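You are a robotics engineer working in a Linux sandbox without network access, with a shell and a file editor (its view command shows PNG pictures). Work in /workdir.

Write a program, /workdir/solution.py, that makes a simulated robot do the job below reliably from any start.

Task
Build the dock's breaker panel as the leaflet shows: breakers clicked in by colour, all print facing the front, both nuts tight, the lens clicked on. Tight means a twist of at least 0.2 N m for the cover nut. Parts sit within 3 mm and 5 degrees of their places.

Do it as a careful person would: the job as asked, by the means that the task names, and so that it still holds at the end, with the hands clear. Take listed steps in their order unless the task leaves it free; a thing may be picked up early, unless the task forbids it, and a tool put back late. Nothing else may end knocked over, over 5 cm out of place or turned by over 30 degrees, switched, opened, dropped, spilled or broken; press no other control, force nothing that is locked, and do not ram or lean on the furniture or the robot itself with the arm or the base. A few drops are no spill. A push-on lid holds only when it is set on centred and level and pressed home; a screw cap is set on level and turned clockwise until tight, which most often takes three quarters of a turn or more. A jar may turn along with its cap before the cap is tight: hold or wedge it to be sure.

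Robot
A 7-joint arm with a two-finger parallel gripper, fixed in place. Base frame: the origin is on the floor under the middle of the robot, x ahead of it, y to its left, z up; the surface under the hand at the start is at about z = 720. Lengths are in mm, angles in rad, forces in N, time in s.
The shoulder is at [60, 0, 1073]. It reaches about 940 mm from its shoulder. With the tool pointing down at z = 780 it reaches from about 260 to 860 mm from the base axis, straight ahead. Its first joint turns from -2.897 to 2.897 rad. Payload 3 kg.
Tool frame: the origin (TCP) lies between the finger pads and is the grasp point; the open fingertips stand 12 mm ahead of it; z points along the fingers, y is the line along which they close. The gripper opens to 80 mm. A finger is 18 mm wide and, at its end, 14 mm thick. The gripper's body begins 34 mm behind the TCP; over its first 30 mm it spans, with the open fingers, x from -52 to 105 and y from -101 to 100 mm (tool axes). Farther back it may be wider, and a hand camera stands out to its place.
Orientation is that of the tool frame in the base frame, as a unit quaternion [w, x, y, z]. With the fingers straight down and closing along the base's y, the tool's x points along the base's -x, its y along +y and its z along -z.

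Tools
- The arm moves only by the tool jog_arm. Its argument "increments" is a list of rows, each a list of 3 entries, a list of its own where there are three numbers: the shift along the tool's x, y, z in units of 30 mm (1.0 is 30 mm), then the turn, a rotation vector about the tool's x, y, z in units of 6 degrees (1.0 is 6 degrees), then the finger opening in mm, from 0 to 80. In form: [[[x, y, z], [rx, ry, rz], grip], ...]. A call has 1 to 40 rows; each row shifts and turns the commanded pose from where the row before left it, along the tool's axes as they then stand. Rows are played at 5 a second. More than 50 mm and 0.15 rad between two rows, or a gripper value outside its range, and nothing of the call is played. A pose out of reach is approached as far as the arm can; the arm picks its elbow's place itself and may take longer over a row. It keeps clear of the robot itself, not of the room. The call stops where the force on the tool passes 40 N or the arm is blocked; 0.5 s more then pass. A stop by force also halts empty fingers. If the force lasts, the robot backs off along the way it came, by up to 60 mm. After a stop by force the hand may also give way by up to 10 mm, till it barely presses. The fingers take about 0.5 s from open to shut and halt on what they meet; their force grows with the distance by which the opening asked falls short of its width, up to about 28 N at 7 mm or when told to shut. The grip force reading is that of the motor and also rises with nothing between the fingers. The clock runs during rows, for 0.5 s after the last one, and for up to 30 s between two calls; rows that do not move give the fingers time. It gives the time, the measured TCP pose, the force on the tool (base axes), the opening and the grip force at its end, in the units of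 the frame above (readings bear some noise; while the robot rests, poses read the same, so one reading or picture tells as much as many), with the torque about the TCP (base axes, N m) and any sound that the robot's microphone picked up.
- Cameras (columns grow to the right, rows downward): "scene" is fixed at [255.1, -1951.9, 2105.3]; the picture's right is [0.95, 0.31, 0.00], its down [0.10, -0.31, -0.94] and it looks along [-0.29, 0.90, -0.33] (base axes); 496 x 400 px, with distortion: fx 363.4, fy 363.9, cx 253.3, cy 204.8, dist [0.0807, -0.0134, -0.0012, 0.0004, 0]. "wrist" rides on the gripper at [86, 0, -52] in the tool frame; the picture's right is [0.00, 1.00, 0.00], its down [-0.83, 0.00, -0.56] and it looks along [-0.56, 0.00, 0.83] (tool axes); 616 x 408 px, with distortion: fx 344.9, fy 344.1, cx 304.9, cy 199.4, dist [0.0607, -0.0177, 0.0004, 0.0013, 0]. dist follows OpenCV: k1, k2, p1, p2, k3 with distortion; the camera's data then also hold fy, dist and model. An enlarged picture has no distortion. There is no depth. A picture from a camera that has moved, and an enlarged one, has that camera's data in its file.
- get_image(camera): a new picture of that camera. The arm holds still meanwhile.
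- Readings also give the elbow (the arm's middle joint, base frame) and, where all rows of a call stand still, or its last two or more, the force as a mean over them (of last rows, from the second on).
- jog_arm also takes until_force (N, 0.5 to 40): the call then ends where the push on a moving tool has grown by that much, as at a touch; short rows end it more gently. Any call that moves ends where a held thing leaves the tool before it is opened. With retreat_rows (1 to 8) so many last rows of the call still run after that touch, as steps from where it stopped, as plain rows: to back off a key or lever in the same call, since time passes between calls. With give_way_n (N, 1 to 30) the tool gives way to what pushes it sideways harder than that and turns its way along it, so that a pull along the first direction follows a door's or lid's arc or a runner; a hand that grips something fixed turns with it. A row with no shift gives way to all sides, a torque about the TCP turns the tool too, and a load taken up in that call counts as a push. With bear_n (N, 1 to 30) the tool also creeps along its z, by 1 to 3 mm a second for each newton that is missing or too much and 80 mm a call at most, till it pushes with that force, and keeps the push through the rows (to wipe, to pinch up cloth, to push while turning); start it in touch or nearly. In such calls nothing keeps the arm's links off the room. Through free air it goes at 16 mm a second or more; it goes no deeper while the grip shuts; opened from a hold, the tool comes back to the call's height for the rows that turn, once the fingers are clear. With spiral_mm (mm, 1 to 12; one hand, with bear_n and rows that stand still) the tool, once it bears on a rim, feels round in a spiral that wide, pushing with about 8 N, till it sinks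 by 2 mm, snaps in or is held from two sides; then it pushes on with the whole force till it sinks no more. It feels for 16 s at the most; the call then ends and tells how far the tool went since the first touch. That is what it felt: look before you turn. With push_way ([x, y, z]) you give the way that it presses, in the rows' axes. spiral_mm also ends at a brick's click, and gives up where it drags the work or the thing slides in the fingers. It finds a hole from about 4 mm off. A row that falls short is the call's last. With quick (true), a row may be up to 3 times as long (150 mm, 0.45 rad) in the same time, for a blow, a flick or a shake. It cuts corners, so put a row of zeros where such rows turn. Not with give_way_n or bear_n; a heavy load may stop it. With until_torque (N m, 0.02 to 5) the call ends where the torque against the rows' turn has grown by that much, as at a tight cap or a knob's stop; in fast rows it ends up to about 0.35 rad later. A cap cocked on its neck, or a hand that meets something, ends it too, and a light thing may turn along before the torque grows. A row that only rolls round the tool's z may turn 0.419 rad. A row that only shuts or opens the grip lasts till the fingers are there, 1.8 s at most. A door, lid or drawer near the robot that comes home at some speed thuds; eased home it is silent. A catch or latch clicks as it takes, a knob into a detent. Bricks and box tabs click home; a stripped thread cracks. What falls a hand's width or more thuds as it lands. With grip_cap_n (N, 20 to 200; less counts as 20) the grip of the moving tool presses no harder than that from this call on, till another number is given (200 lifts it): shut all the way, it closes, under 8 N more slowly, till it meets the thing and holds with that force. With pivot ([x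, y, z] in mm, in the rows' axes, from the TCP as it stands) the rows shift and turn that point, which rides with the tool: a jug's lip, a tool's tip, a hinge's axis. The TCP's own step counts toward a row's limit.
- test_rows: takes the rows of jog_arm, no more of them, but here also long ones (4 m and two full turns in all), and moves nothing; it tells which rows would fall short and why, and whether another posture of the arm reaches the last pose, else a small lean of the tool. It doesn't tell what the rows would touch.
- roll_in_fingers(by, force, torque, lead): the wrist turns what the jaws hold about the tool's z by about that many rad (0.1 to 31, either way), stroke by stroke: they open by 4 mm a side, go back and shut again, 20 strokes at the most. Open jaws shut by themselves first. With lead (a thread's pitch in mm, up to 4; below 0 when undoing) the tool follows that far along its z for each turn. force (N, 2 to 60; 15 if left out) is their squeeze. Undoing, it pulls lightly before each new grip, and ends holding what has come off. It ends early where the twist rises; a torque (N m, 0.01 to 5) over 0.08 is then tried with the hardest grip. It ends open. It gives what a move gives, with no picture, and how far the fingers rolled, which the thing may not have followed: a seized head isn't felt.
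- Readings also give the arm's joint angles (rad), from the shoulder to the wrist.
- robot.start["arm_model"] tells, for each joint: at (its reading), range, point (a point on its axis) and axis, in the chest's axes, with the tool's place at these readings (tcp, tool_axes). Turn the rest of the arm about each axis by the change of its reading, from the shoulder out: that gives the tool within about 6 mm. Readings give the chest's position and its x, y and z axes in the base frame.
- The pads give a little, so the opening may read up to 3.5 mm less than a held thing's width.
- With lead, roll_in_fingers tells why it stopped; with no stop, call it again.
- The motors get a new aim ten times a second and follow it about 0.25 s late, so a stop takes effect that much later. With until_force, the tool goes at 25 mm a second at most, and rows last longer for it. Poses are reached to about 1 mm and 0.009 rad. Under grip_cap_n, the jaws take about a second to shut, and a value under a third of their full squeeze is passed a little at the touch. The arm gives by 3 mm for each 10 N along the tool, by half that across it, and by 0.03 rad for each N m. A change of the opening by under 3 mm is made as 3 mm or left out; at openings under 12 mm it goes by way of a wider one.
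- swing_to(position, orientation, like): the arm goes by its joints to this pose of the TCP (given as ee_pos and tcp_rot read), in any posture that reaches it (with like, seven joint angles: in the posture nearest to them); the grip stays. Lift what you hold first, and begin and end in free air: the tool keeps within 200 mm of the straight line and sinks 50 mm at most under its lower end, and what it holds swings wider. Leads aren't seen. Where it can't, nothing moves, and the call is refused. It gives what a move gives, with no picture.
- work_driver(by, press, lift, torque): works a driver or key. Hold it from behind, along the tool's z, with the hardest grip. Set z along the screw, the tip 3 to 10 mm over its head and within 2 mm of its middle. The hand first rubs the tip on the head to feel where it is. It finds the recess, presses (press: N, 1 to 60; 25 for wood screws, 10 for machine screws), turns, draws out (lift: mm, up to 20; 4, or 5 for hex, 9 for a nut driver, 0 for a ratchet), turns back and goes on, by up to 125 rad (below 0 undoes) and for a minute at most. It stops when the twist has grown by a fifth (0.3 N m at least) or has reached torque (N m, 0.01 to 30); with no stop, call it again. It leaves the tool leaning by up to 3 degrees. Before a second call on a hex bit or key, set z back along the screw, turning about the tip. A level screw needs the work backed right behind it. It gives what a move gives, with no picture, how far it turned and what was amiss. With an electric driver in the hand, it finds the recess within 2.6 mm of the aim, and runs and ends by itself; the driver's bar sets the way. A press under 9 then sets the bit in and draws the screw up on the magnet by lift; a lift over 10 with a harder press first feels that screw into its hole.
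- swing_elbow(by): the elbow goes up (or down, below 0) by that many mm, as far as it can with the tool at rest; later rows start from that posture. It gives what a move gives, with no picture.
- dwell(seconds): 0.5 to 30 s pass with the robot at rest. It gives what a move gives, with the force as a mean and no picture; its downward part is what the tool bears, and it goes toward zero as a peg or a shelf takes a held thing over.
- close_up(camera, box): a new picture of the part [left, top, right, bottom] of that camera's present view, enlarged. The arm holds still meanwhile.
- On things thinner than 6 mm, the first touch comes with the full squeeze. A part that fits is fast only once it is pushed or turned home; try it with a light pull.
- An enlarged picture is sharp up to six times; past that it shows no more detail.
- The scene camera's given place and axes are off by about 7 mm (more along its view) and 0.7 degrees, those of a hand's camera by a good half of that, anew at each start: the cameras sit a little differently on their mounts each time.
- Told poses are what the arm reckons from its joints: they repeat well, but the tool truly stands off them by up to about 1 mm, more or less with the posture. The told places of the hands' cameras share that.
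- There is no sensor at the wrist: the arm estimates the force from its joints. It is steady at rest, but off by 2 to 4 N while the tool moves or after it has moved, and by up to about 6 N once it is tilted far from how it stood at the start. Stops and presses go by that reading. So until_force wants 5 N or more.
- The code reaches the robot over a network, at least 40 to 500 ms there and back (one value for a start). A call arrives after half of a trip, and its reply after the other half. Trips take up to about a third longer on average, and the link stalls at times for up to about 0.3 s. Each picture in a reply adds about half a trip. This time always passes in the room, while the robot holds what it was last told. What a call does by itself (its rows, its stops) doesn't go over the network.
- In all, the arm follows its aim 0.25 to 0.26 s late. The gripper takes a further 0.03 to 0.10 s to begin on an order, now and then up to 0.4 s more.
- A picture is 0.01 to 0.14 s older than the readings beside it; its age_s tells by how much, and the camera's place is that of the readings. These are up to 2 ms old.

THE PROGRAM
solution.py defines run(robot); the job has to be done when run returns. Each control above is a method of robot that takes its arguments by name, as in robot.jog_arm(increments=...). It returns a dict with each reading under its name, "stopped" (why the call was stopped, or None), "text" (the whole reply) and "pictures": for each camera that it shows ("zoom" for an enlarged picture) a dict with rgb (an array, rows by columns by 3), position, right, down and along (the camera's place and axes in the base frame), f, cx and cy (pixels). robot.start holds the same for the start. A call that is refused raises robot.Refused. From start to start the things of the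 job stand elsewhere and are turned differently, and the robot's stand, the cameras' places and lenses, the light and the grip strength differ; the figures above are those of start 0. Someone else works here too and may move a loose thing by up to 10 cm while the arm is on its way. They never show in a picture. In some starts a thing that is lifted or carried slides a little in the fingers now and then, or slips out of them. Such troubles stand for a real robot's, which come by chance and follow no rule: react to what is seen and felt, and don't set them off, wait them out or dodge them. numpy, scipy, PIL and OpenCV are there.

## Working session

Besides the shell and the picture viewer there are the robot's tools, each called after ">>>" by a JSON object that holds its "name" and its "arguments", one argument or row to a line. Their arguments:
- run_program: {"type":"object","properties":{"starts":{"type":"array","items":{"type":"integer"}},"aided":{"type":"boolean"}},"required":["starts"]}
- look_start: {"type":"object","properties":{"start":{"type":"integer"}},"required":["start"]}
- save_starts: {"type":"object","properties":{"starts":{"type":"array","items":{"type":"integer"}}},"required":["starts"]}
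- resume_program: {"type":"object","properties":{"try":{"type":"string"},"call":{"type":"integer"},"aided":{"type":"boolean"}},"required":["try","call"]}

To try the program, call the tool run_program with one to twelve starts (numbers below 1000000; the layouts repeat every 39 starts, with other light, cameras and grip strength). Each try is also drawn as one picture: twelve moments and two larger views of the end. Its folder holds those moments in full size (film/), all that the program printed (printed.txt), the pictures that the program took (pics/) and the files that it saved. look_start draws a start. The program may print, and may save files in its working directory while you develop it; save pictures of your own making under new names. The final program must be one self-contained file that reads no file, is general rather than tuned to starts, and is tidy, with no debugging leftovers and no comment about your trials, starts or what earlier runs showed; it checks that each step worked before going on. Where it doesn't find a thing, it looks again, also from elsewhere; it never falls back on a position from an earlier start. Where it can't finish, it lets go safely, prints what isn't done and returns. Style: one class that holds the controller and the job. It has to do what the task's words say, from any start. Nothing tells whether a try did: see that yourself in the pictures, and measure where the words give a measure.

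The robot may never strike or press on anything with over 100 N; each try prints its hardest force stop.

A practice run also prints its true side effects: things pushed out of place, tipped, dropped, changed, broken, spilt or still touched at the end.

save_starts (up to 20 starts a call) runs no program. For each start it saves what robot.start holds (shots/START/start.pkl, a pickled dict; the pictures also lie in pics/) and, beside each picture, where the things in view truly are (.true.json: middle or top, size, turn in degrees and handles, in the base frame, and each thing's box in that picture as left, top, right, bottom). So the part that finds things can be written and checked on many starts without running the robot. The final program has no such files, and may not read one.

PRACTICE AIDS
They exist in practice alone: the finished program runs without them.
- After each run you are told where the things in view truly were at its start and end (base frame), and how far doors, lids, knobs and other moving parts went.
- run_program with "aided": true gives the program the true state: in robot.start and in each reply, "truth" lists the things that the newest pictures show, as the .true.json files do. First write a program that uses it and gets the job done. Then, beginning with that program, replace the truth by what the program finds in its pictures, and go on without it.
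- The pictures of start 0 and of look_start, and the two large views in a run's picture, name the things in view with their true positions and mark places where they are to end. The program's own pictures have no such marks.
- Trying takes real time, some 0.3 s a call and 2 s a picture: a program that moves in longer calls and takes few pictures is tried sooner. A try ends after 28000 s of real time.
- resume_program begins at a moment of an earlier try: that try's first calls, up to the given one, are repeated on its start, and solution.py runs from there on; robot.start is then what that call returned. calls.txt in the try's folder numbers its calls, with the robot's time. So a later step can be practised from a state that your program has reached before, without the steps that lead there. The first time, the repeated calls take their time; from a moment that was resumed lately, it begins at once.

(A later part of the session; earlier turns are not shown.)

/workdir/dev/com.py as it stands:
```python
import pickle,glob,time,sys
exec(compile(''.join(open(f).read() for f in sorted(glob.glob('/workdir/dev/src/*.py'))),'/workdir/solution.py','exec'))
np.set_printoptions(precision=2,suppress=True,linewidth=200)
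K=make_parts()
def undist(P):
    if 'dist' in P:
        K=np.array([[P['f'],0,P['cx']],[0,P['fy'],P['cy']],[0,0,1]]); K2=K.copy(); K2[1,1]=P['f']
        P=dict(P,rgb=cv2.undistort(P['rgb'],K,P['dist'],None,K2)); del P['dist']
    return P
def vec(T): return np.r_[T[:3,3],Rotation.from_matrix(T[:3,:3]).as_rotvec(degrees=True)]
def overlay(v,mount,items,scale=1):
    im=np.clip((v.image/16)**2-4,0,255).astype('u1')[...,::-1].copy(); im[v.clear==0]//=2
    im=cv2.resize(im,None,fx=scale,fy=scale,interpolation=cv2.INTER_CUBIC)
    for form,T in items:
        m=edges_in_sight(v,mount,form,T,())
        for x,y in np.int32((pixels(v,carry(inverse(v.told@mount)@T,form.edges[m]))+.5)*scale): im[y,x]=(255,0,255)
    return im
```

>>> {"name": "run_program", "arguments": {
  "starts": [160,161,162,163,164,165]
}}

```text
start 160: the program ran to its end; ended at 697 s after 302 calls; force stops 0; side effects: none; picture: runs/028_start160/film.png
truly, at the start (base frame, mm): neutral bar middle [727.0, 307.0, 737.0], turned -145.0 degrees; ground bar middle [734.0, 149.0, 737.0], turned -130.0 degrees; panel cover middle [675.0, -320.0, 752.0], turned -90.0 degrees; double breaker middle [640.0, 295.0, 753.0], turned -90.0 degrees; surge module middle [482.0, 141.0, 737.0], turned 157.0 degrees; red breaker middle [547.0, 295.0, 753.0], turned -90.0 degrees; yellow breaker middle [640.0, 218.0, 753.0], turned -90.0 degrees; blue breaker middle [539.0, 241.0, 741.0], turned -115.0 degrees; green breaker middle [640.0, 155.0, 753.0], turned -90.0 degrees; cover nut middle [545.0, -371.0, 737.0], turned 119.0 degrees; cover nut middle [547.0, -320.0, 737.0], turned -90.0 degrees; lamp lens middle [547.0, -250.0, 737.0], turned -90.0 degrees; dock panel case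 middle [615.0, -40.0, 756.0], turned -90.0 degrees; dock panel parts board middle [645.0, -50.0, 729.0], turned -90.0 degrees
truly, at the end (base frame, mm): neutral bar middle [727.0, 307.0, 737.0], turned -145.0 degrees; ground bar middle [734.0, 149.0, 737.0], turned -130.0 degrees; panel cover middle [616.0, -39.0, 778.0], turned -90.0 degrees; double breaker middle [640.0, 295.0, 753.0], turned -90.0 degrees; surge module middle [482.0, 141.0, 737.0], turned 157.0 degrees; red breaker middle [547.0, 295.0, 753.0], turned -90.0 degrees; yellow breaker middle [640.0, 218.0, 753.0], turned -90.0 degrees; blue breaker middle [539.0, 241.0, 741.0], turned -118.0 degrees; green breaker middle [640.0, 155.0, 753.0], turned -90.0 degrees; cover nut middle [559.0, 63.0, 782.0], turned -76.0 degrees; cover nut middle [672.0, -143.0, 782.0], turned -67.0 degrees; lamp lens middle [668.0, 56.0, 777.0], turned 179.0 degrees; dock panel case middle [615.0, -40.0, 756.0], turned -90.0 degrees; dock panel parts board middle [645.0, -50.0, 729.0], turned -90.0 degrees; dock panel leaflet middle [917.0, 148.0, 853.0], turned -90.0 degrees; yellow t-shirt middle [928.0, -260.0, 726.0], its own corners (two of the hem, then the upper outer ends) [[804.0, -94.0, 722.0], [804.0, -426.0, 722.0], [907.0, -329.0, 725.0], [912.0, -191.0, 725.0]], the middle of its top edge [828.0, -260.0, 726.0], 52% lying open
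truly, parts that move: moth block drawer slides from 0 (shut) to 270 (open) mm: 0 at the start, 0 to 0 on the way, 0 at the end
Beginning anew with the cover: it slipped out of the fingers.
Beginning anew with the front nut: it slipped out of the fingers.
Beginning anew with the front nut: it slipped out of the fingers.
Beginning anew with the back nut: it slipped out of the fingers.
Beginning anew with the back nut: it slipped out of the fingers.
Beginning anew with the lens: it slipped out of the fingers.
Beginning anew with the lens: it slipped out of the fingers.
Beginning anew with the lens: it slipped out of the fingers.
The panel is built.

start 161: the program ran to its end; ended at 1127 s after 540 calls; force stops 0; side effects: none; picture: runs/028_start161/film.png
truly, at the start (base frame, mm): neutral bar middle [460.0, 619.0, 737.0], turned -46.0 degrees; ground bar middle [541.0, 631.0, 737.0], turned 127.0 degrees; panel cover middle [810.0, 215.0, 752.0], turned -45.0 degrees; double breaker middle [351.0, 649.0, 753.0], turned -11.0 degrees; surge module middle [383.0, 461.0, 750.0], turned -45.0 degrees; red breaker middle [284.0, 560.0, 753.0], turned -45.0 degrees; yellow breaker middle [405.0, 571.0, 753.0], turned -45.0 degrees; blue breaker middle [334.0, 510.0, 753.0], turned -45.0 degrees; green breaker middle [449.0, 527.0, 753.0], turned -45.0 degrees; cover nut middle [769.0, 75.0, 737.0], turned -45.0 degrees; cover nut middle [719.0, 125.0, 737.0], turned -45.0 degrees; lamp lens middle [678.0, 162.0, 737.0], turned -65.0 degrees; dock panel case middle [569.0, 371.0, 756.0], turned -45.0 degrees; dock panel parts board middle [598.0, 385.0, 729.0], turned -45.0 degrees
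truly, at the end (base frame, mm): neutral bar middle [461.0, 619.0, 737.0], turned -46.0 degrees; ground bar middle [541.0, 631.0, 737.0], turned 127.0 degrees; panel cover middle [570.0, 372.0, 778.0], turned -45.0 degrees; double breaker middle [351.0, 649.0, 753.0], turned -11.0 degrees; surge module middle [383.0, 461.0, 750.0], turned -45.0 degrees; red breaker middle [284.0, 560.0, 753.0], turned -45.0 degrees; yellow breaker middle [405.0, 571.0, 753.0], turned -45.0 degrees; blue breaker middle [334.0, 511.0, 753.0], turned -45.0 degrees; green breaker middle [449.0, 527.0, 753.0], turned -45.0 degrees; cover nut middle [682.0, 338.0, 782.0], turned -146.0 degrees; cover nut middle [457.0, 405.0, 782.0], turned 122.0 degrees; lamp lens middle [540.0, 476.0, 777.0], turned -96.0 degrees; dock panel case middle [569.0, 371.0, 756.0], turned -45.0 degrees; dock panel parts board middle [598.0, 385.0, 729.0], turned -45.0 degrees; dock panel leaflet middle [664.0, 699.0, 853.0], turned -43.0 degrees; yellow t-shirt middle [946.0, 437.0, 726.0], its own corners (two of the hem, then the upper outer ends) [[741.0, 467.0, 722.0], [976.0, 232.0, 722.0], [980.0, 374.0, 725.0], [886.0, 474.0, 725.0]], the middle of its top edge [876.0, 366.0, 726.0], 52% lying open
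truly, parts that move: moth block drawer slides from 0 (shut) to 270 (open) mm: 0 at the start, 0 to 0 on the way, 0 at the end; soap bar drawer slides from 0 (shut) to 270 (open) mm: 0 at the start, 0 to 0 on the way, 0 at the end
Beginning anew with the cover: it slipped out of the fingers.
Beginning anew with the cover: it slipped out of the fingers.
Beginning anew with the front nut: it slipped out of the fingers.
Beginning anew with the front nut: it slipped out of the fingers.
Beginning anew with the back nut: it slipped out of the fingers.
Beginning anew with the back nut: it slipped out of the fingers.
Beginning anew with the lens: it slipped out of the fingers.
Beginning anew with the lens: it slipped out of the fingers.
Beginning anew with the lens: it slipped out of the fingers.
The panel is built.

start 162: the program ran to its end; ended at 1570 s after 743 calls; force stops 1, the hardest at 52 N; side effects: none; picture: runs/028_start162/film.png
truly, at the start (base frame, mm): neutral bar middle [661.0, 304.0, 737.0], turned -114.0 degrees; ground bar middle [699.0, 3.0, 737.0], turned 135.0 degrees; panel cover middle [625.0, -320.0, 752.0], turned -90.0 degrees; double breaker middle [590.0, 295.0, 753.0], turned -90.0 degrees; surge module middle [457.0, 102.0, 741.0], turned 170.0 degrees; red breaker middle [497.0, 295.0, 753.0], turned -90.0 degrees; yellow breaker middle [590.0, 218.0, 753.0], turned -90.0 degrees; blue breaker middle [497.0, 225.0, 753.0], turned -90.0 degrees; green breaker middle [590.0, 155.0, 753.0], turned -90.0 degrees; cover nut middle [497.0, -390.0, 737.0], turned -90.0 degrees; cover nut middle [497.0, -320.0, 737.0], turned -90.0 degrees; lamp lens middle [517.0, -239.0, 737.0], turned -1.0 degrees; dock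 panel case middle [565.0, -40.0, 756.0], turned -90.0 degrees; dock panel parts board middle [595.0, -50.0, 729.0], turned -90.0 degrees; dock panel leaflet middle [867.0, 133.0, 853.0], turned -92.0 degrees
truly, at the end (base frame, mm): neutral bar middle [664.0, 304.0, 737.0], turned -114.0 degrees; ground bar middle [701.0, 3.0, 737.0], turned 135.0 degrees; panel cover middle [572.0, -40.0, 778.0], turned -91.0 degrees; double breaker middle [593.0, 295.0, 753.0], turned -90.0 degrees; surge module middle [459.0, 102.0, 741.0], turned 168.0 degrees; red breaker middle [500.0, 295.0, 753.0], turned -90.0 degrees; yellow breaker middle [593.0, 218.0, 753.0], turned -90.0 degrees; blue breaker middle [500.0, 225.0, 753.0], turned -90.0 degrees; green breaker middle [592.0, 155.0, 753.0], turned -90.0 degrees; cover nut middle [517.0, 64.0, 782.0], turned 75.0 degrees; cover nut middle [625.0, -144.0, 782.0], turned 73.0 degrees; lamp lens middle [568.0, 72.0, 776.0], turned -55.0 degrees; dock panel case middle [571.0, -40.0, 756.0], turned -91.0 degrees; dock panel parts board middle [597.0, -50.0, 729.0], turned -90.0 degrees; dock panel leaflet middle [867.0, 133.0, 853.0], turned -92.0 degrees
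truly, parts that move: moth block drawer slides from 0 (shut) to 270 (open) mm: 0 at the start, 0 to 0 on the way, 0 at the end
Beginning anew with the cover: it slipped out of the fingers.
Beginning anew with the front nut: it slipped out of the fingers.
Beginning anew with the front nut: it slipped out of the fingers.
Beginning anew with the front nut: it slipped out of the fingers.
Beginning anew with the back nut: it slipped out of the fingers.
Beginning anew with the back nut: it slipped out of the fingers.
Beginning anew with the lens: it slipped out of the fingers.
Beginning anew with the lens: it slipped out of the fingers.
Beginning anew with the lens: it slipped out of the fingers.
Beginning anew with the lens: it does not find its way in.
Beginning anew with the lens: it does not find its way in.
Beginning anew with the lens: it does not find its way in.
Beginning anew with the lens: it does not find its way in.
Beginning anew with the lens: it does not find its way in.
FAILED lens too many mishaps
The panel is built.

start 163: the program ran to its end; ended at 763 s after 347 calls; force stops 0; side effects: none; picture: runs/028_start163/film.png
truly, at the start (base frame, mm): neutral bar middle [670.0, 198.0, 737.0], turned 83.0 degrees; ground bar middle [706.0, -38.0, 737.0], turned 122.0 degrees; panel cover middle [625.0, -370.0, 752.0], turned -90.0 degrees; double breaker middle [590.0, 245.0, 753.0], turned -90.0 degrees; surge module middle [467.0, 103.0, 741.0], turned -51.0 degrees; red breaker middle [497.0, 245.0, 753.0], turned -90.0 degrees; yellow breaker middle [590.0, 168.0, 753.0], turned -90.0 degrees; blue breaker middle [497.0, 175.0, 753.0], turned -90.0 degrees; green breaker middle [590.0, 105.0, 753.0], turned -90.0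 degrees; cover nut middle [478.0, -433.0, 737.0], turned 6.0 degrees; cover nut middle [497.0, -370.0, 737.0], turned -90.0 degrees; lamp lens middle [497.0, -300.0, 737.0], turned -90.0 degrees; dock panel case middle [565.0, -90.0, 756.0], turned -90.0 degrees; dock panel parts board middle [595.0, -100.0, 729.0], turned -90.0 degrees
truly, at the end (base frame, mm): neutral bar middle [670.0, 198.0, 737.0], turned 83.0 degrees; ground bar middle [706.0, -38.0, 737.0], turned 122.0 degrees; panel cover middle [565.0, -90.0, 778.0], turned -90.0 degrees; double breaker middle [590.0, 245.0, 753.0], turned -90.0 degrees; surge module middle [467.0, 103.0, 741.0], turned -50.0 degrees; red breaker middle [497.0, 245.0, 753.0], turned -90.0 degrees; yellow breaker middle [590.0, 168.0, 753.0], turned -90.0 degrees; blue breaker middle [497.0, 175.0, 753.0], turned -90.0 degrees; green breaker middle [590.0, 105.0, 753.0], turned -90.0 degrees; cover nut middle [509.0, 13.0, 782.0], turned 167.0 degrees; cover nut middle [621.0, -193.0, 782.0], turned -75.0 degrees; lamp lens middle [618.0, 5.0, 777.0], turned 115.0 degrees; dock panel case middle [565.0, -90.0, 756.0], turned -90.0 degrees; dock panel parts board middle [595.0, -100.0, 729.0], turned -90.0 degrees; dock panel leaflet middle [865.0, 76.0, 853.0], turned -91.0 degrees; yellow t-shirt middle [878.0, -310.0, 726.0], its own corners (two of the hem, then the upper outer ends) [[754.0, -144.0, 722.0], [754.0, -476.0, 722.0], [857.0, -379.0, 725.0], [862.0, -241.0, 725.0]], the middle of its top edge [778.0, -310.0, 726.0], 52% lying open
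truly, parts that move: moth block drawer slides from 0 (shut) to 270 (open) mm: 0 at the start, 0 to 0 on the way, 0 at the end
Beginning anew with the cover: it slipped out of the fingers.
Beginning anew with the front nut: it slipped out of the fingers.
Beginning anew with the front nut: it slipped out of the fingers.
Beginning anew with the back nut: it slipped out of the fingers.
Beginning anew with the back nut: it slipped out of the fingers.
Beginning anew with the lens: it slipped out of the fingers.
Beginning anew with the lens: it slipped out of the fingers.
Beginning anew with the lens: it slipped out of the fingers.
The panel is built.

start 164: the program ran to its end; ended at 936 s after 452 calls; force stops 1, the hardest at 46 N; side effects: none; picture: runs/028_start164/film.png
truly, at the start (base frame, mm): neutral bar middle [707.0, 244.0, 737.0], turned 2.0 degrees; ground bar middle [715.0, 50.0, 737.0], turned -90.0 degrees; panel cover middle [675.0, -420.0, 752.0], turned -90.0 degrees; double breaker middle [640.0, 195.0, 753.0], turned -90.0 degrees; surge module middle [528.0, 58.0, 741.0], turned -135.0 degrees; yellow breaker middle [640.0, 118.0, 753.0], turned -90.0 degrees; green breaker middle [640.0, 55.0, 753.0], turned -90.0 degrees; cover nut middle [547.0, -490.0, 737.0], turned -90.0 degrees; cover nut middle [547.0, -420.0, 737.0], turned -90.0 degrees; lamp lens middle [547.0, -350.0, 737.0], turned -90.0 degrees; dock panel case middle [615.0, -140.0, 756.0], turned -90.0 degrees
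truly, at the end (base frame, mm): panel cover middle [618.0, -140.0, 778.0], turned -90.0 degrees; lamp lens middle [433.0, -390.0, 729.0], turned -43.0 degrees; dock panel case middle [618.0, -140.0, 756.0], turned -90.0 degrees; dock panel parts board middle [646.0, -150.0, 729.0], turned -90.0 degrees
truly, parts that move: moth block drawer slides from 0 (shut) to 270 (open) mm: 0 at the start, 0 to 0 on the way, 0 at the end
Beginning anew with the cover: it slipped out of the fingers.
Beginning anew with the front nut: it slipped out of the fingers.
Beginning anew with the front nut: it slipped out of the fingers.
Beginning anew with the back nut: it slipped out of the fingers.
Beginning anew with the lens: the fingers missed it.
Beginning anew with the lens: it slipped out of the fingers.
Beginning anew with the lens: it slipped out of the fingers.
Beginning anew with the lens: it slipped out of the fingers.
Beginning anew with the lens: things have been moved.
Beginning anew with the lens: it does not find its way in.
Beginning anew with the lens: it does not find its way in.
Beginning anew with the lens: things have been moved.
FAILED lens too many mishaps
The panel is built.

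start 165: the program ran to its end; ended at 970 s after 447 calls; force stops 0; side effects: none; picture: runs/028_start165/film.png
truly, at the start (base frame, mm): neutral bar middle [665.0, 175.0, 737.0], turned -90.0 degrees; ground bar middle [694.0, 36.0, 737.0], turned -27.0 degrees; panel cover middle [625.0, -420.0, 752.0], turned -90.0 degrees; double breaker middle [590.0, 195.0, 753.0], turned -90.0 degrees; surge module middle [427.0, 49.0, 737.0], turned -154.0 degrees; red breaker middle [497.0, 195.0, 753.0], turned -90.0 degrees; yellow breaker middle [598.0, 132.0, 741.0], turned -133.0 degrees; blue breaker middle [497.0, 125.0, 753.0], turned -90.0 degrees; green breaker middle [590.0, 55.0, 753.0], turned -90.0 degrees; cover nut middle [497.0, -490.0, 737.0], turned -90.0 degrees; cover nut middle [497.0, -420.0, 737.0], turned -90.0 degrees; lamp lens middle [514.0, -349.0, 737.0], turned -45.0 degrees; dock panel case middle [565.0, -140.0, 756.0], turned -90.0 degrees; dock panel parts board middle [595.0, -150.0, 729.0], turned -90.0 degrees
truly, at the end (base frame, mm): neutral bar middle [665.0, 175.0, 737.0], turned -90.0 degrees; ground bar middle [694.0, 36.0, 737.0], turned -27.0 degrees; panel cover middle [565.0, -141.0, 778.0], turned -89.0 degrees; double breaker middle [590.0, 195.0, 753.0], turned -90.0 degrees; surge module middle [427.0, 49.0, 737.0], turned -154.0 degrees; red breaker middle [497.0, 195.0, 753.0], turned -90.0 degrees; yellow breaker middle [598.0, 132.0, 741.0], turned -137.0 degrees; blue breaker middle [497.0, 125.0, 753.0], turned -90.0 degrees; green breaker middle [590.0, 55.0, 753.0], turned -90.0 degrees; cover nut middle [624.0, -243.0, 782.0], turned 16.0 degrees; lamp lens middle [614.0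, -45.0, 777.0], turned -114.0 degrees; dock panel case middle [565.0, -141.0, 756.0], turned -89.0 degrees; dock panel parts board middle [595.0, -150.0, 729.0], turned -90.0 degrees; dock panel leaflet middle [861.0, 35.0, 853.0], turned -92.0 degrees; yellow t-shirt middle [878.0, -360.0, 726.0], its own corners (two of the hem, then the upper outer ends) [[754.0, -194.0, 722.0], [754.0, -526.0, 722.0], [857.0, -429.0, 725.0], [862.0, -291.0, 725.0]], the middle of its top edge [778.0, -360.0, 726.0], 52% lying open
truly, parts that move: moth block drawer slides from 0 (shut) to 270 (open) mm: 0 at the start, 0 to 0 on the way, 0 at the end
Beginning anew with the cover: it slipped out of the fingers.
Beginning anew with the cover: it slipped out of the fingers.
Beginning anew with the front nut: it slipped out of the fingers.
Beginning anew with the front nut: it slipped out of the fingers.
Beginning anew with the back nut: it slipped out of the fingers.
Beginning anew with the back nut: it slipped out of the fingers.
Beginning anew with the back nut: things have been moved.
Beginning anew with the back nut: things have been moved.
Beginning anew with the back nut: things have been moved.
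Beginning anew with the back nut: things have been moved.
Beginning anew with the lens: it slipped out of the fingers.
Beginning anew with the lens: it slipped out of the fingers.
Beginning anew with the lens: it slipped out of the fingers.
The panel is built.
```

```bash
cd /workdir/runs; for s in 162 164; do echo == $s; sed -n '/^install lens/,$p' 028_start$s/log.txt | grep 'DROP\|!!! [^i]\|locate\|limit\|next_move M\|held\|enter [TF]' | head -62 | cut -c1-150; grep -n limit 028_start$s/log.txt | cut -c1-180; done
```

```text
== 162
    -> next_move Move(w24 o34 seat=seat goal(-94.6 51.9 39.4 y0.0 t0.0))
    v64 locate lens 0.58 (199.4 -47.7 1.0 y137.2 t0.3) moved 0.7 1
    DROP lens f=0.71 (-0.6 40.9 93.7 y40.1 t0.2)
      v66 locate lens 0.28 (57.8 183.7 11.8 y86.2 t90.1) moved 177.7 91
      v68 locate lens ANYHOW 0.64 (10.9 26.1 39.4 y-40.8 t1.6) moved 61.1 9
    -> next_move Move(w24 o34 seat=seat goal(-94.6 51.9 39.4 y0.0 t0.0))
    v69 locate lens 0.59 (10.6 26.0 39.5 y38.3 t1.6) moved 0.4 11
    DROP lens f=1.00 (-94.6 51.6 99.0 y0.4 t0.3)
      v71 locate lens 0.11 (-160.9 -77.2 16.1 y52.2 t169.2) moved 167.1 169
      v73 locate lens ANYHOW 0.64 (-96.6 9.0 38.1 y36.7 t1.1) moved 74.5 7
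    -> next_move Move(w24 o34 seat=seat goal(-94.6 51.9 39.4 y0.0 t0.0))
    v74 locate lens 0.65 (-96.9 8.8 38.0 y2.7 t1.1) moved 0.4 4
    DROP lens f=0.11 (-97.5 13.6 115.7 y2.6 t1.3)
      v76 locate lens 0.12 (-146.9 -71.9 11.8 y-89.3 t98.4) moved 164.5 97
      v78 locate lens ANYHOW 0.69 (-97.7 23.6 38.2 y-19.3 t1.2) moved 80.0 8
    -> next_move Move(w24 o34 seat=seat goal(-94.6 51.9 39.4 y0.0 t0.0))
    v79 locate lens 0.61 (-97.9 23.4 38.2 y-8.7 t1.1) moved 0.2 11
      v80 held 0.49 [-6.44  0.54  0.6  -0.   11.14 -0.  ]
      v81 held 0.50 [-0.27  0.44  0.52 -0.   -0.   -0.  ]
      v82 held 0.41 [-1.02  1.01 -0.06  0.   -0.   -0.  ]
      -> enter False
      v83 held 0.42 [-0.11 -0.08  0.25  0.01 -0.   -0.  ]
      v84 held 0.40 [-0.22 -0.09  0.11  0.01 -0.   -0.  ]
      v85 held 0.47 [  0.41  -0.16   0.87   0.   -11.92   0.  ]
      -> enter False
      v86 held 0.42 [-0.25  0.37  0.54  0.   -0.01 -0.  ]
      v87 held 0.42 [-1.73 -0.55  0.66  0.01  0.    0.  ]
      v88 held 0.46 [-0.11 -0.48 -0.5   0.01  0.    0.  ]
      -> enter False
      v89 held 0.49 [ 0.5  -0.74 -0.52  0.    0.    0.  ]
      v90 held 0.52 [ 0.34  0.07 -0.12  0.    0.   -0.  ]
      v91 held 0.52 [ 0.17 -0.02 -0.09 -0.    0.    0.  ]
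      -> enter False
    v92 held 0.54 [ 0.08 -0.19 -0.13  0.    0.    0.  ]
      v94 locate lens 0.14 (-98.6 23.3 38.2 y39.8 t1.1) moved 0.7 12
      v96 locate lens ANYHOW 0.63 (-98.0 14.1 38.1 y-53.9 t2.0) moved 9.4 15
    -> next_move Move(w24 o34 seat=seat goal(-95.3 53.2 39.3 y-0.1 t0.1))
    v97 locate lens 0.61 (-98.8 13.7 38.2 y28.7 t2.0) moved 0.8 7
      v98 held 0.43 [-0.05 -0.06 -0.77 -0.01  0.   -0.  ]
      v99 held 0.48 [-6.55  0.89  0.73 -0.   11.66 -0.  ]
      v100 held 0.38 [ 0.4  -0.21 -0.18  0.   -0.01  0.  ]
      -> enter False
      v101 held 0.50 [ -2.93  -0.06   0.88  -0.   -12.21   0.  ]
      v102 held 0.53 [-0.42 -0.06  0.61  0.   -0.    0.  ]
      -> enter False
      v103 held 0.51 [-1.16  0.12  0.14  0.    0.   -0.  ]
      v104 held 0.49 [-0.16 -0.2   0.1   0.    0.    0.  ]
      -> enter False
      v105 held 0.50 [-0.16 -0.17 -0.25  0.    0.    0.  ]
      v106 held 0.51 [ 0.03  0.13 -0.1   0.    0.   -0.  ]
      -> enter False
    v107 held 0.55 [ 0.28 -0.05  0.07  0.   -0.    0.  ]
      v109 locate lens 0.24 (-100.4 11.8 38.0 y-4.2 t2.0) moved 2.5 3
      v111 locate lens ANYHOW 0.67 (-104.8 10.0 38.0 y-32.6 t0.7) moved 7.1 2
    -> next_move Move(w24 o34 seat=seat goal(-94.3 53.9 39.2 y-0.2 t0.1))
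    v112 locate lens 0.57 (-105.4 10.3 38.0 y-14.8 t0.7) moved 0.6 12
      v113 held 0.40 [-0.23  0.33 -0.96 -0.    0.   -0.  ]
      v114 held 0.44 [-0.52  0.16  0.37 -0.01  0.    0.  ]
      v115 held 0.49 [-5.81 -0.02 -0.22  0.   -1.13 -0.  ]
      -> enter False
      v116 held 0.50 [-6.74 -0.    1.08  0.01 11.28  0.  ]
      v117 held 0.49 [-0.29  0.05  0.15  0.01 -0.   -0.  ]
397:      ! stopped in row 5: the force on the tool passed its limit at 52 N (the readings are from after the stop)  (-109.2 57.2 51.8 y179.5 t178.3) op 23.2  
== 164
    -> next_move Move(w24 o34 seat=seat goal(-94.5 51.1 39.2 y0.1 t0.0))
    v51 locate lens 0.54 (197.7 -15.5 6.7 y47.1 t3.3) moved 7.3 14
    ! stopped in row 1: the force on the tool passed its limit at 46 N (the readings are from after the stop)  (199.3 -16.4 29.0 y-102.5 t176.8) op 0.
    !!! pick the fingers missed it
      v53 locate lens 0.49 (192.8 -9.1 0.2 y89.6 t5.5) moved 10.4 13
    -> next_move Move(w24 o34 seat=seat goal(-94.5 51.1 39.2 y90.1 t0.0))
    v54 locate lens 0.64 (193.2 -9.2 -0.2 y167.6 t0.2) moved 0.6 13
    DROP lens f=0.75 (-20.8 48.8 93.9 y86.9 t0.5)
      v56 locate lens 0.17 (-186.8 93.5 15.1 y-67.1 t93.2) moved 141.9 93
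      v58 locate lens ANYHOW 0.63 (-34.3 48.7 39.5 y-57.1 t2.3) moved 68.2 7
    -> next_move Move(w24 o34 seat=seat goal(-94.5 51.1 39.2 y0.1 t0.0))
    v59 locate lens 0.55 (-34.5 48.6 39.4 y64.1 t2.2) moved 0.3 2
    DROP lens f=0.01 (-33.2 47.9 119.6 y97.0 t2.4)
      v61 locate lens 0.14 (-211.8 100.3 12.3 y14.1 t90.0) moved 164.9 90
      v63 locate lens ANYHOW 0.63 (-57.9 51.6 39.6 y-61.5 t2.8) moved 88.9 9
    -> next_move Move(w24 o34 seat=seat goal(-94.5 51.1 39.2 y-179.9 t0.0))
    v64 locate lens 0.58 (-58.4 51.4 39.5 y45.8 t2.8) moved 0.6 13
    DROP lens f=0.76 (-86.3 51.2 103.2 y155.1 t1.5)
      v66 locate lens 0.60 (-140.5 50.6 -0.7 y147.5 t0.2) moved 105.0 8
    -> next_move Move(w24 o34 seat=seat goal(-94.5 51.1 39.2 y0.1 t0.0))
    v67 locate lens 0.73 (-142.8 50.2 14.9 y92.9 t79.0) moved 15.7 79
    !!! pick things have been moved
    -> next_move Move(w12 o30 seat=fish goal(239.6 -166.7 2.7 y22.0 t79.0))
    v68 locate lens 0.72 (-143.5 49.9 14.9 y113.1 t78.9) moved 0.6 1
    v69 held 0.45 [-10.07   0.58  12.73  -0.01 -12.74   0.  ]
      v71 locate lens 0.50 (242.0 -176.9 -9.1 y53.7 t0.2) moved 15.8 79
    -> next_move Move(w24 o34 seat=seat goal(-94.5 51.1 39.2 y0.1 t0.0))
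    v72 locate lens 0.52 (242.1 -177.1 -9.2 y49.8 t0.2) moved 0.2 4
      v73 held 0.48 [-6.39  0.56  1.04 -0.   10.95 -0.  ]
      v74 held 0.49 [-0.69  0.25  0.21 -0.01 -0.   -0.  ]
      v75 held 0.49 [ -7.13  -0.01   4.54  -0.01 -11.51   0.  ]
      -> enter False
      v76 held 0.50 [ 3.24  0.05 -2.56 -0.   -0.   -0.  ]
      v77 held 0.53 [ 0.5   0.   -0.44  0.    0.   -0.  ]
      -> enter False
      v78 held 0.51 [-0.01  0.01  0.    0.    0.   -0.  ]
      v79 held 0.51 [-0.21  0.05  0.3  -0.    0.   -0.  ]
      -> enter False
      v80 held 0.50 [ 0.12 -0.25  0.01  0.    0.    0.  ]
      v81 held 0.51 [-0.12  0.04 -0.15  0.    0.   -0.  ]
      -> enter False
    v82 held 0.51 [ 0.23 -0.06 -0.4   0.    0.   -0.  ]
      v84 locate lens 0.51 (249.1 -182.8 -9.6 y38.9 t0.2) moved 9.1 11
    -> next_move Move(w24 o34 seat=seat goal(-94.9 54.6 39.4 y-0.2 t0.1))
    v85 locate lens 0.58 (247.7 -183.9 -9.1 y40.4 t0.1) moved 1.8 1
      v86 held 0.48 [-0.67  0.47 -0.6  -0.    0.   -0.  ]
      v87 held 0.46 [ 0.05 -0.14 -0.67  0.01  0.    0.  ]
      v88 held 0.46 [-0.8  -0.18 -0.77  0.    0.    0.  ]
      -> enter False
      v89 held 0.47 [ 0.45  0.01 -0.28 -0.    0.    0.  ]
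      v90 held 0.50 [-0.01  0.36  0.05 -0.    0.    0.  ]
      v91 held 0.45 [-0.36 -0.29 -0.04 -0.    0.    0.  ]
      -> enter False
      v92 held 0.50 [ 0.82  0.25 -0.15  0.    0.   -0.  ]
      v93 held 0.46 [-0.45  0.14 -0.2  -0.    0.    0.  ]
      v94 held 0.46 [-0.03  0.01  0.37  0.    0.   -0.  ]
      -> enter False
      v95 held 0.54 [ 0.82  0.03 -1.15  0.    0.    0.  ]
      v96 held 0.46 [-0.31 -0.21  0.41 -0.    0.    0.  ]
      v97 held 0.47 [ 0.02 -0.15  0.21 -0.    0.    0.  ]
      -> enter False
    v98 held 0.52 [ 0.26  0.16 -0.07  0.01  0.    0.  ]
147:    ! stopped in row 1: the force on the tool passed its limit at 46 N (the readings are from after the stop)  (199.3 -16.4 29.0 y-102.5 t176.8) op 0.0  
```

```bash
cd /workdir/dev; ls; wc -l src/*.py; cat mk.sh; cat lv.py; ps aux | grep -v grep | grep -E "python|mem" | head
```

```text
a.txt
b.txt
base.py
cases.py
com.py
db.py
drop.py
drop2.py
drops.py
exp1.py
exp2.py
exp3.py
exp_base.py
g1.pkl
g1.py
g2.pkl
g2.py
g3.pkl
g3.py
g4.py
g5.py
geo.py
kin.py
lf.py
log.py
lv.py
mk.sh
mont.py
mp.py
ms.py
o.png
o2.png
o3.png
pv.py
q1.py
q2.py
q3.py
q4.py
q5.py
q6.py
q7.py
q8.py
reg.py
reg2.py
src
src_018
src_023
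src_026
src_old
sub.py
t1.py
t2.py
t3.py
t4.py
t5.py
t_all.py
t_cal.py
t_cam.py
t_col.py
t_dbg.py
t_leaf.py
t_leaf2.py
t_loc.py
t_plan.py
tab.py
tp.py
tum.py
vis0.py
x_foot.py
z1.py
  211 src/a_geometry.py
  211 src/b_parts.py
  451 src/c_vision.py
   53 src/d_arm.py
  214 src/e_plan.py
  497 src/f_job.py
 1637 total
#!/bin/bash
cd /workdir/dev; cat src/*.py $@ > ../solution.py
from com import *
def load(run,k):
    d=pickle.load(open(f'{run}/v{k:03d}.pkl','rb'))
    p=dict(d['picture']); p['rgb']=cv2.imdecode(p['rgb'],1)
    v=make_view(p,d['distance'],d['cast'])
    for body in finger_solids(d['opening']):
        hand=inverse(v.told@d['mount'])@d['tool']
        mask_out(v,carry(hand,np.r_[body.low,body.high]),1.0 if d['carried'] else 3.0)
    d['rgb']=p['rgb']
    return v,d
def sheet(ims,cols=3,w=None,name='o.png'):
    if w: ims=[cv2.resize(i,(w,int(w*i.shape[0]/i.shape[1])),interpolation=cv2.INTER_AREA) for i in ims]
    while len(ims)%cols: ims.append(ims[0]*0)
    cv2.imwrite(name,np.vstack([np.hstack(ims[i:i+cols]) for i in range(0,len(ims),cols)]))
if __name__=='__main__':
    run=sys.argv[1]; ks=eval(sys.argv[2]); ims=[]
    for k in ks:
        v,d=load(run,k); im=d['rgb'][...,::-1].copy(); cv2.putText(im,str(k),(5,25),0,0.9,(0,0,255),2); ims.append(im)
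    print(ims[0].shape)
    sheet(ims,int(sys.argv[3]) if len(sys.argv)>3 else 3,int(sys.argv[4]) if len(sys.argv)>4 else 600)
```

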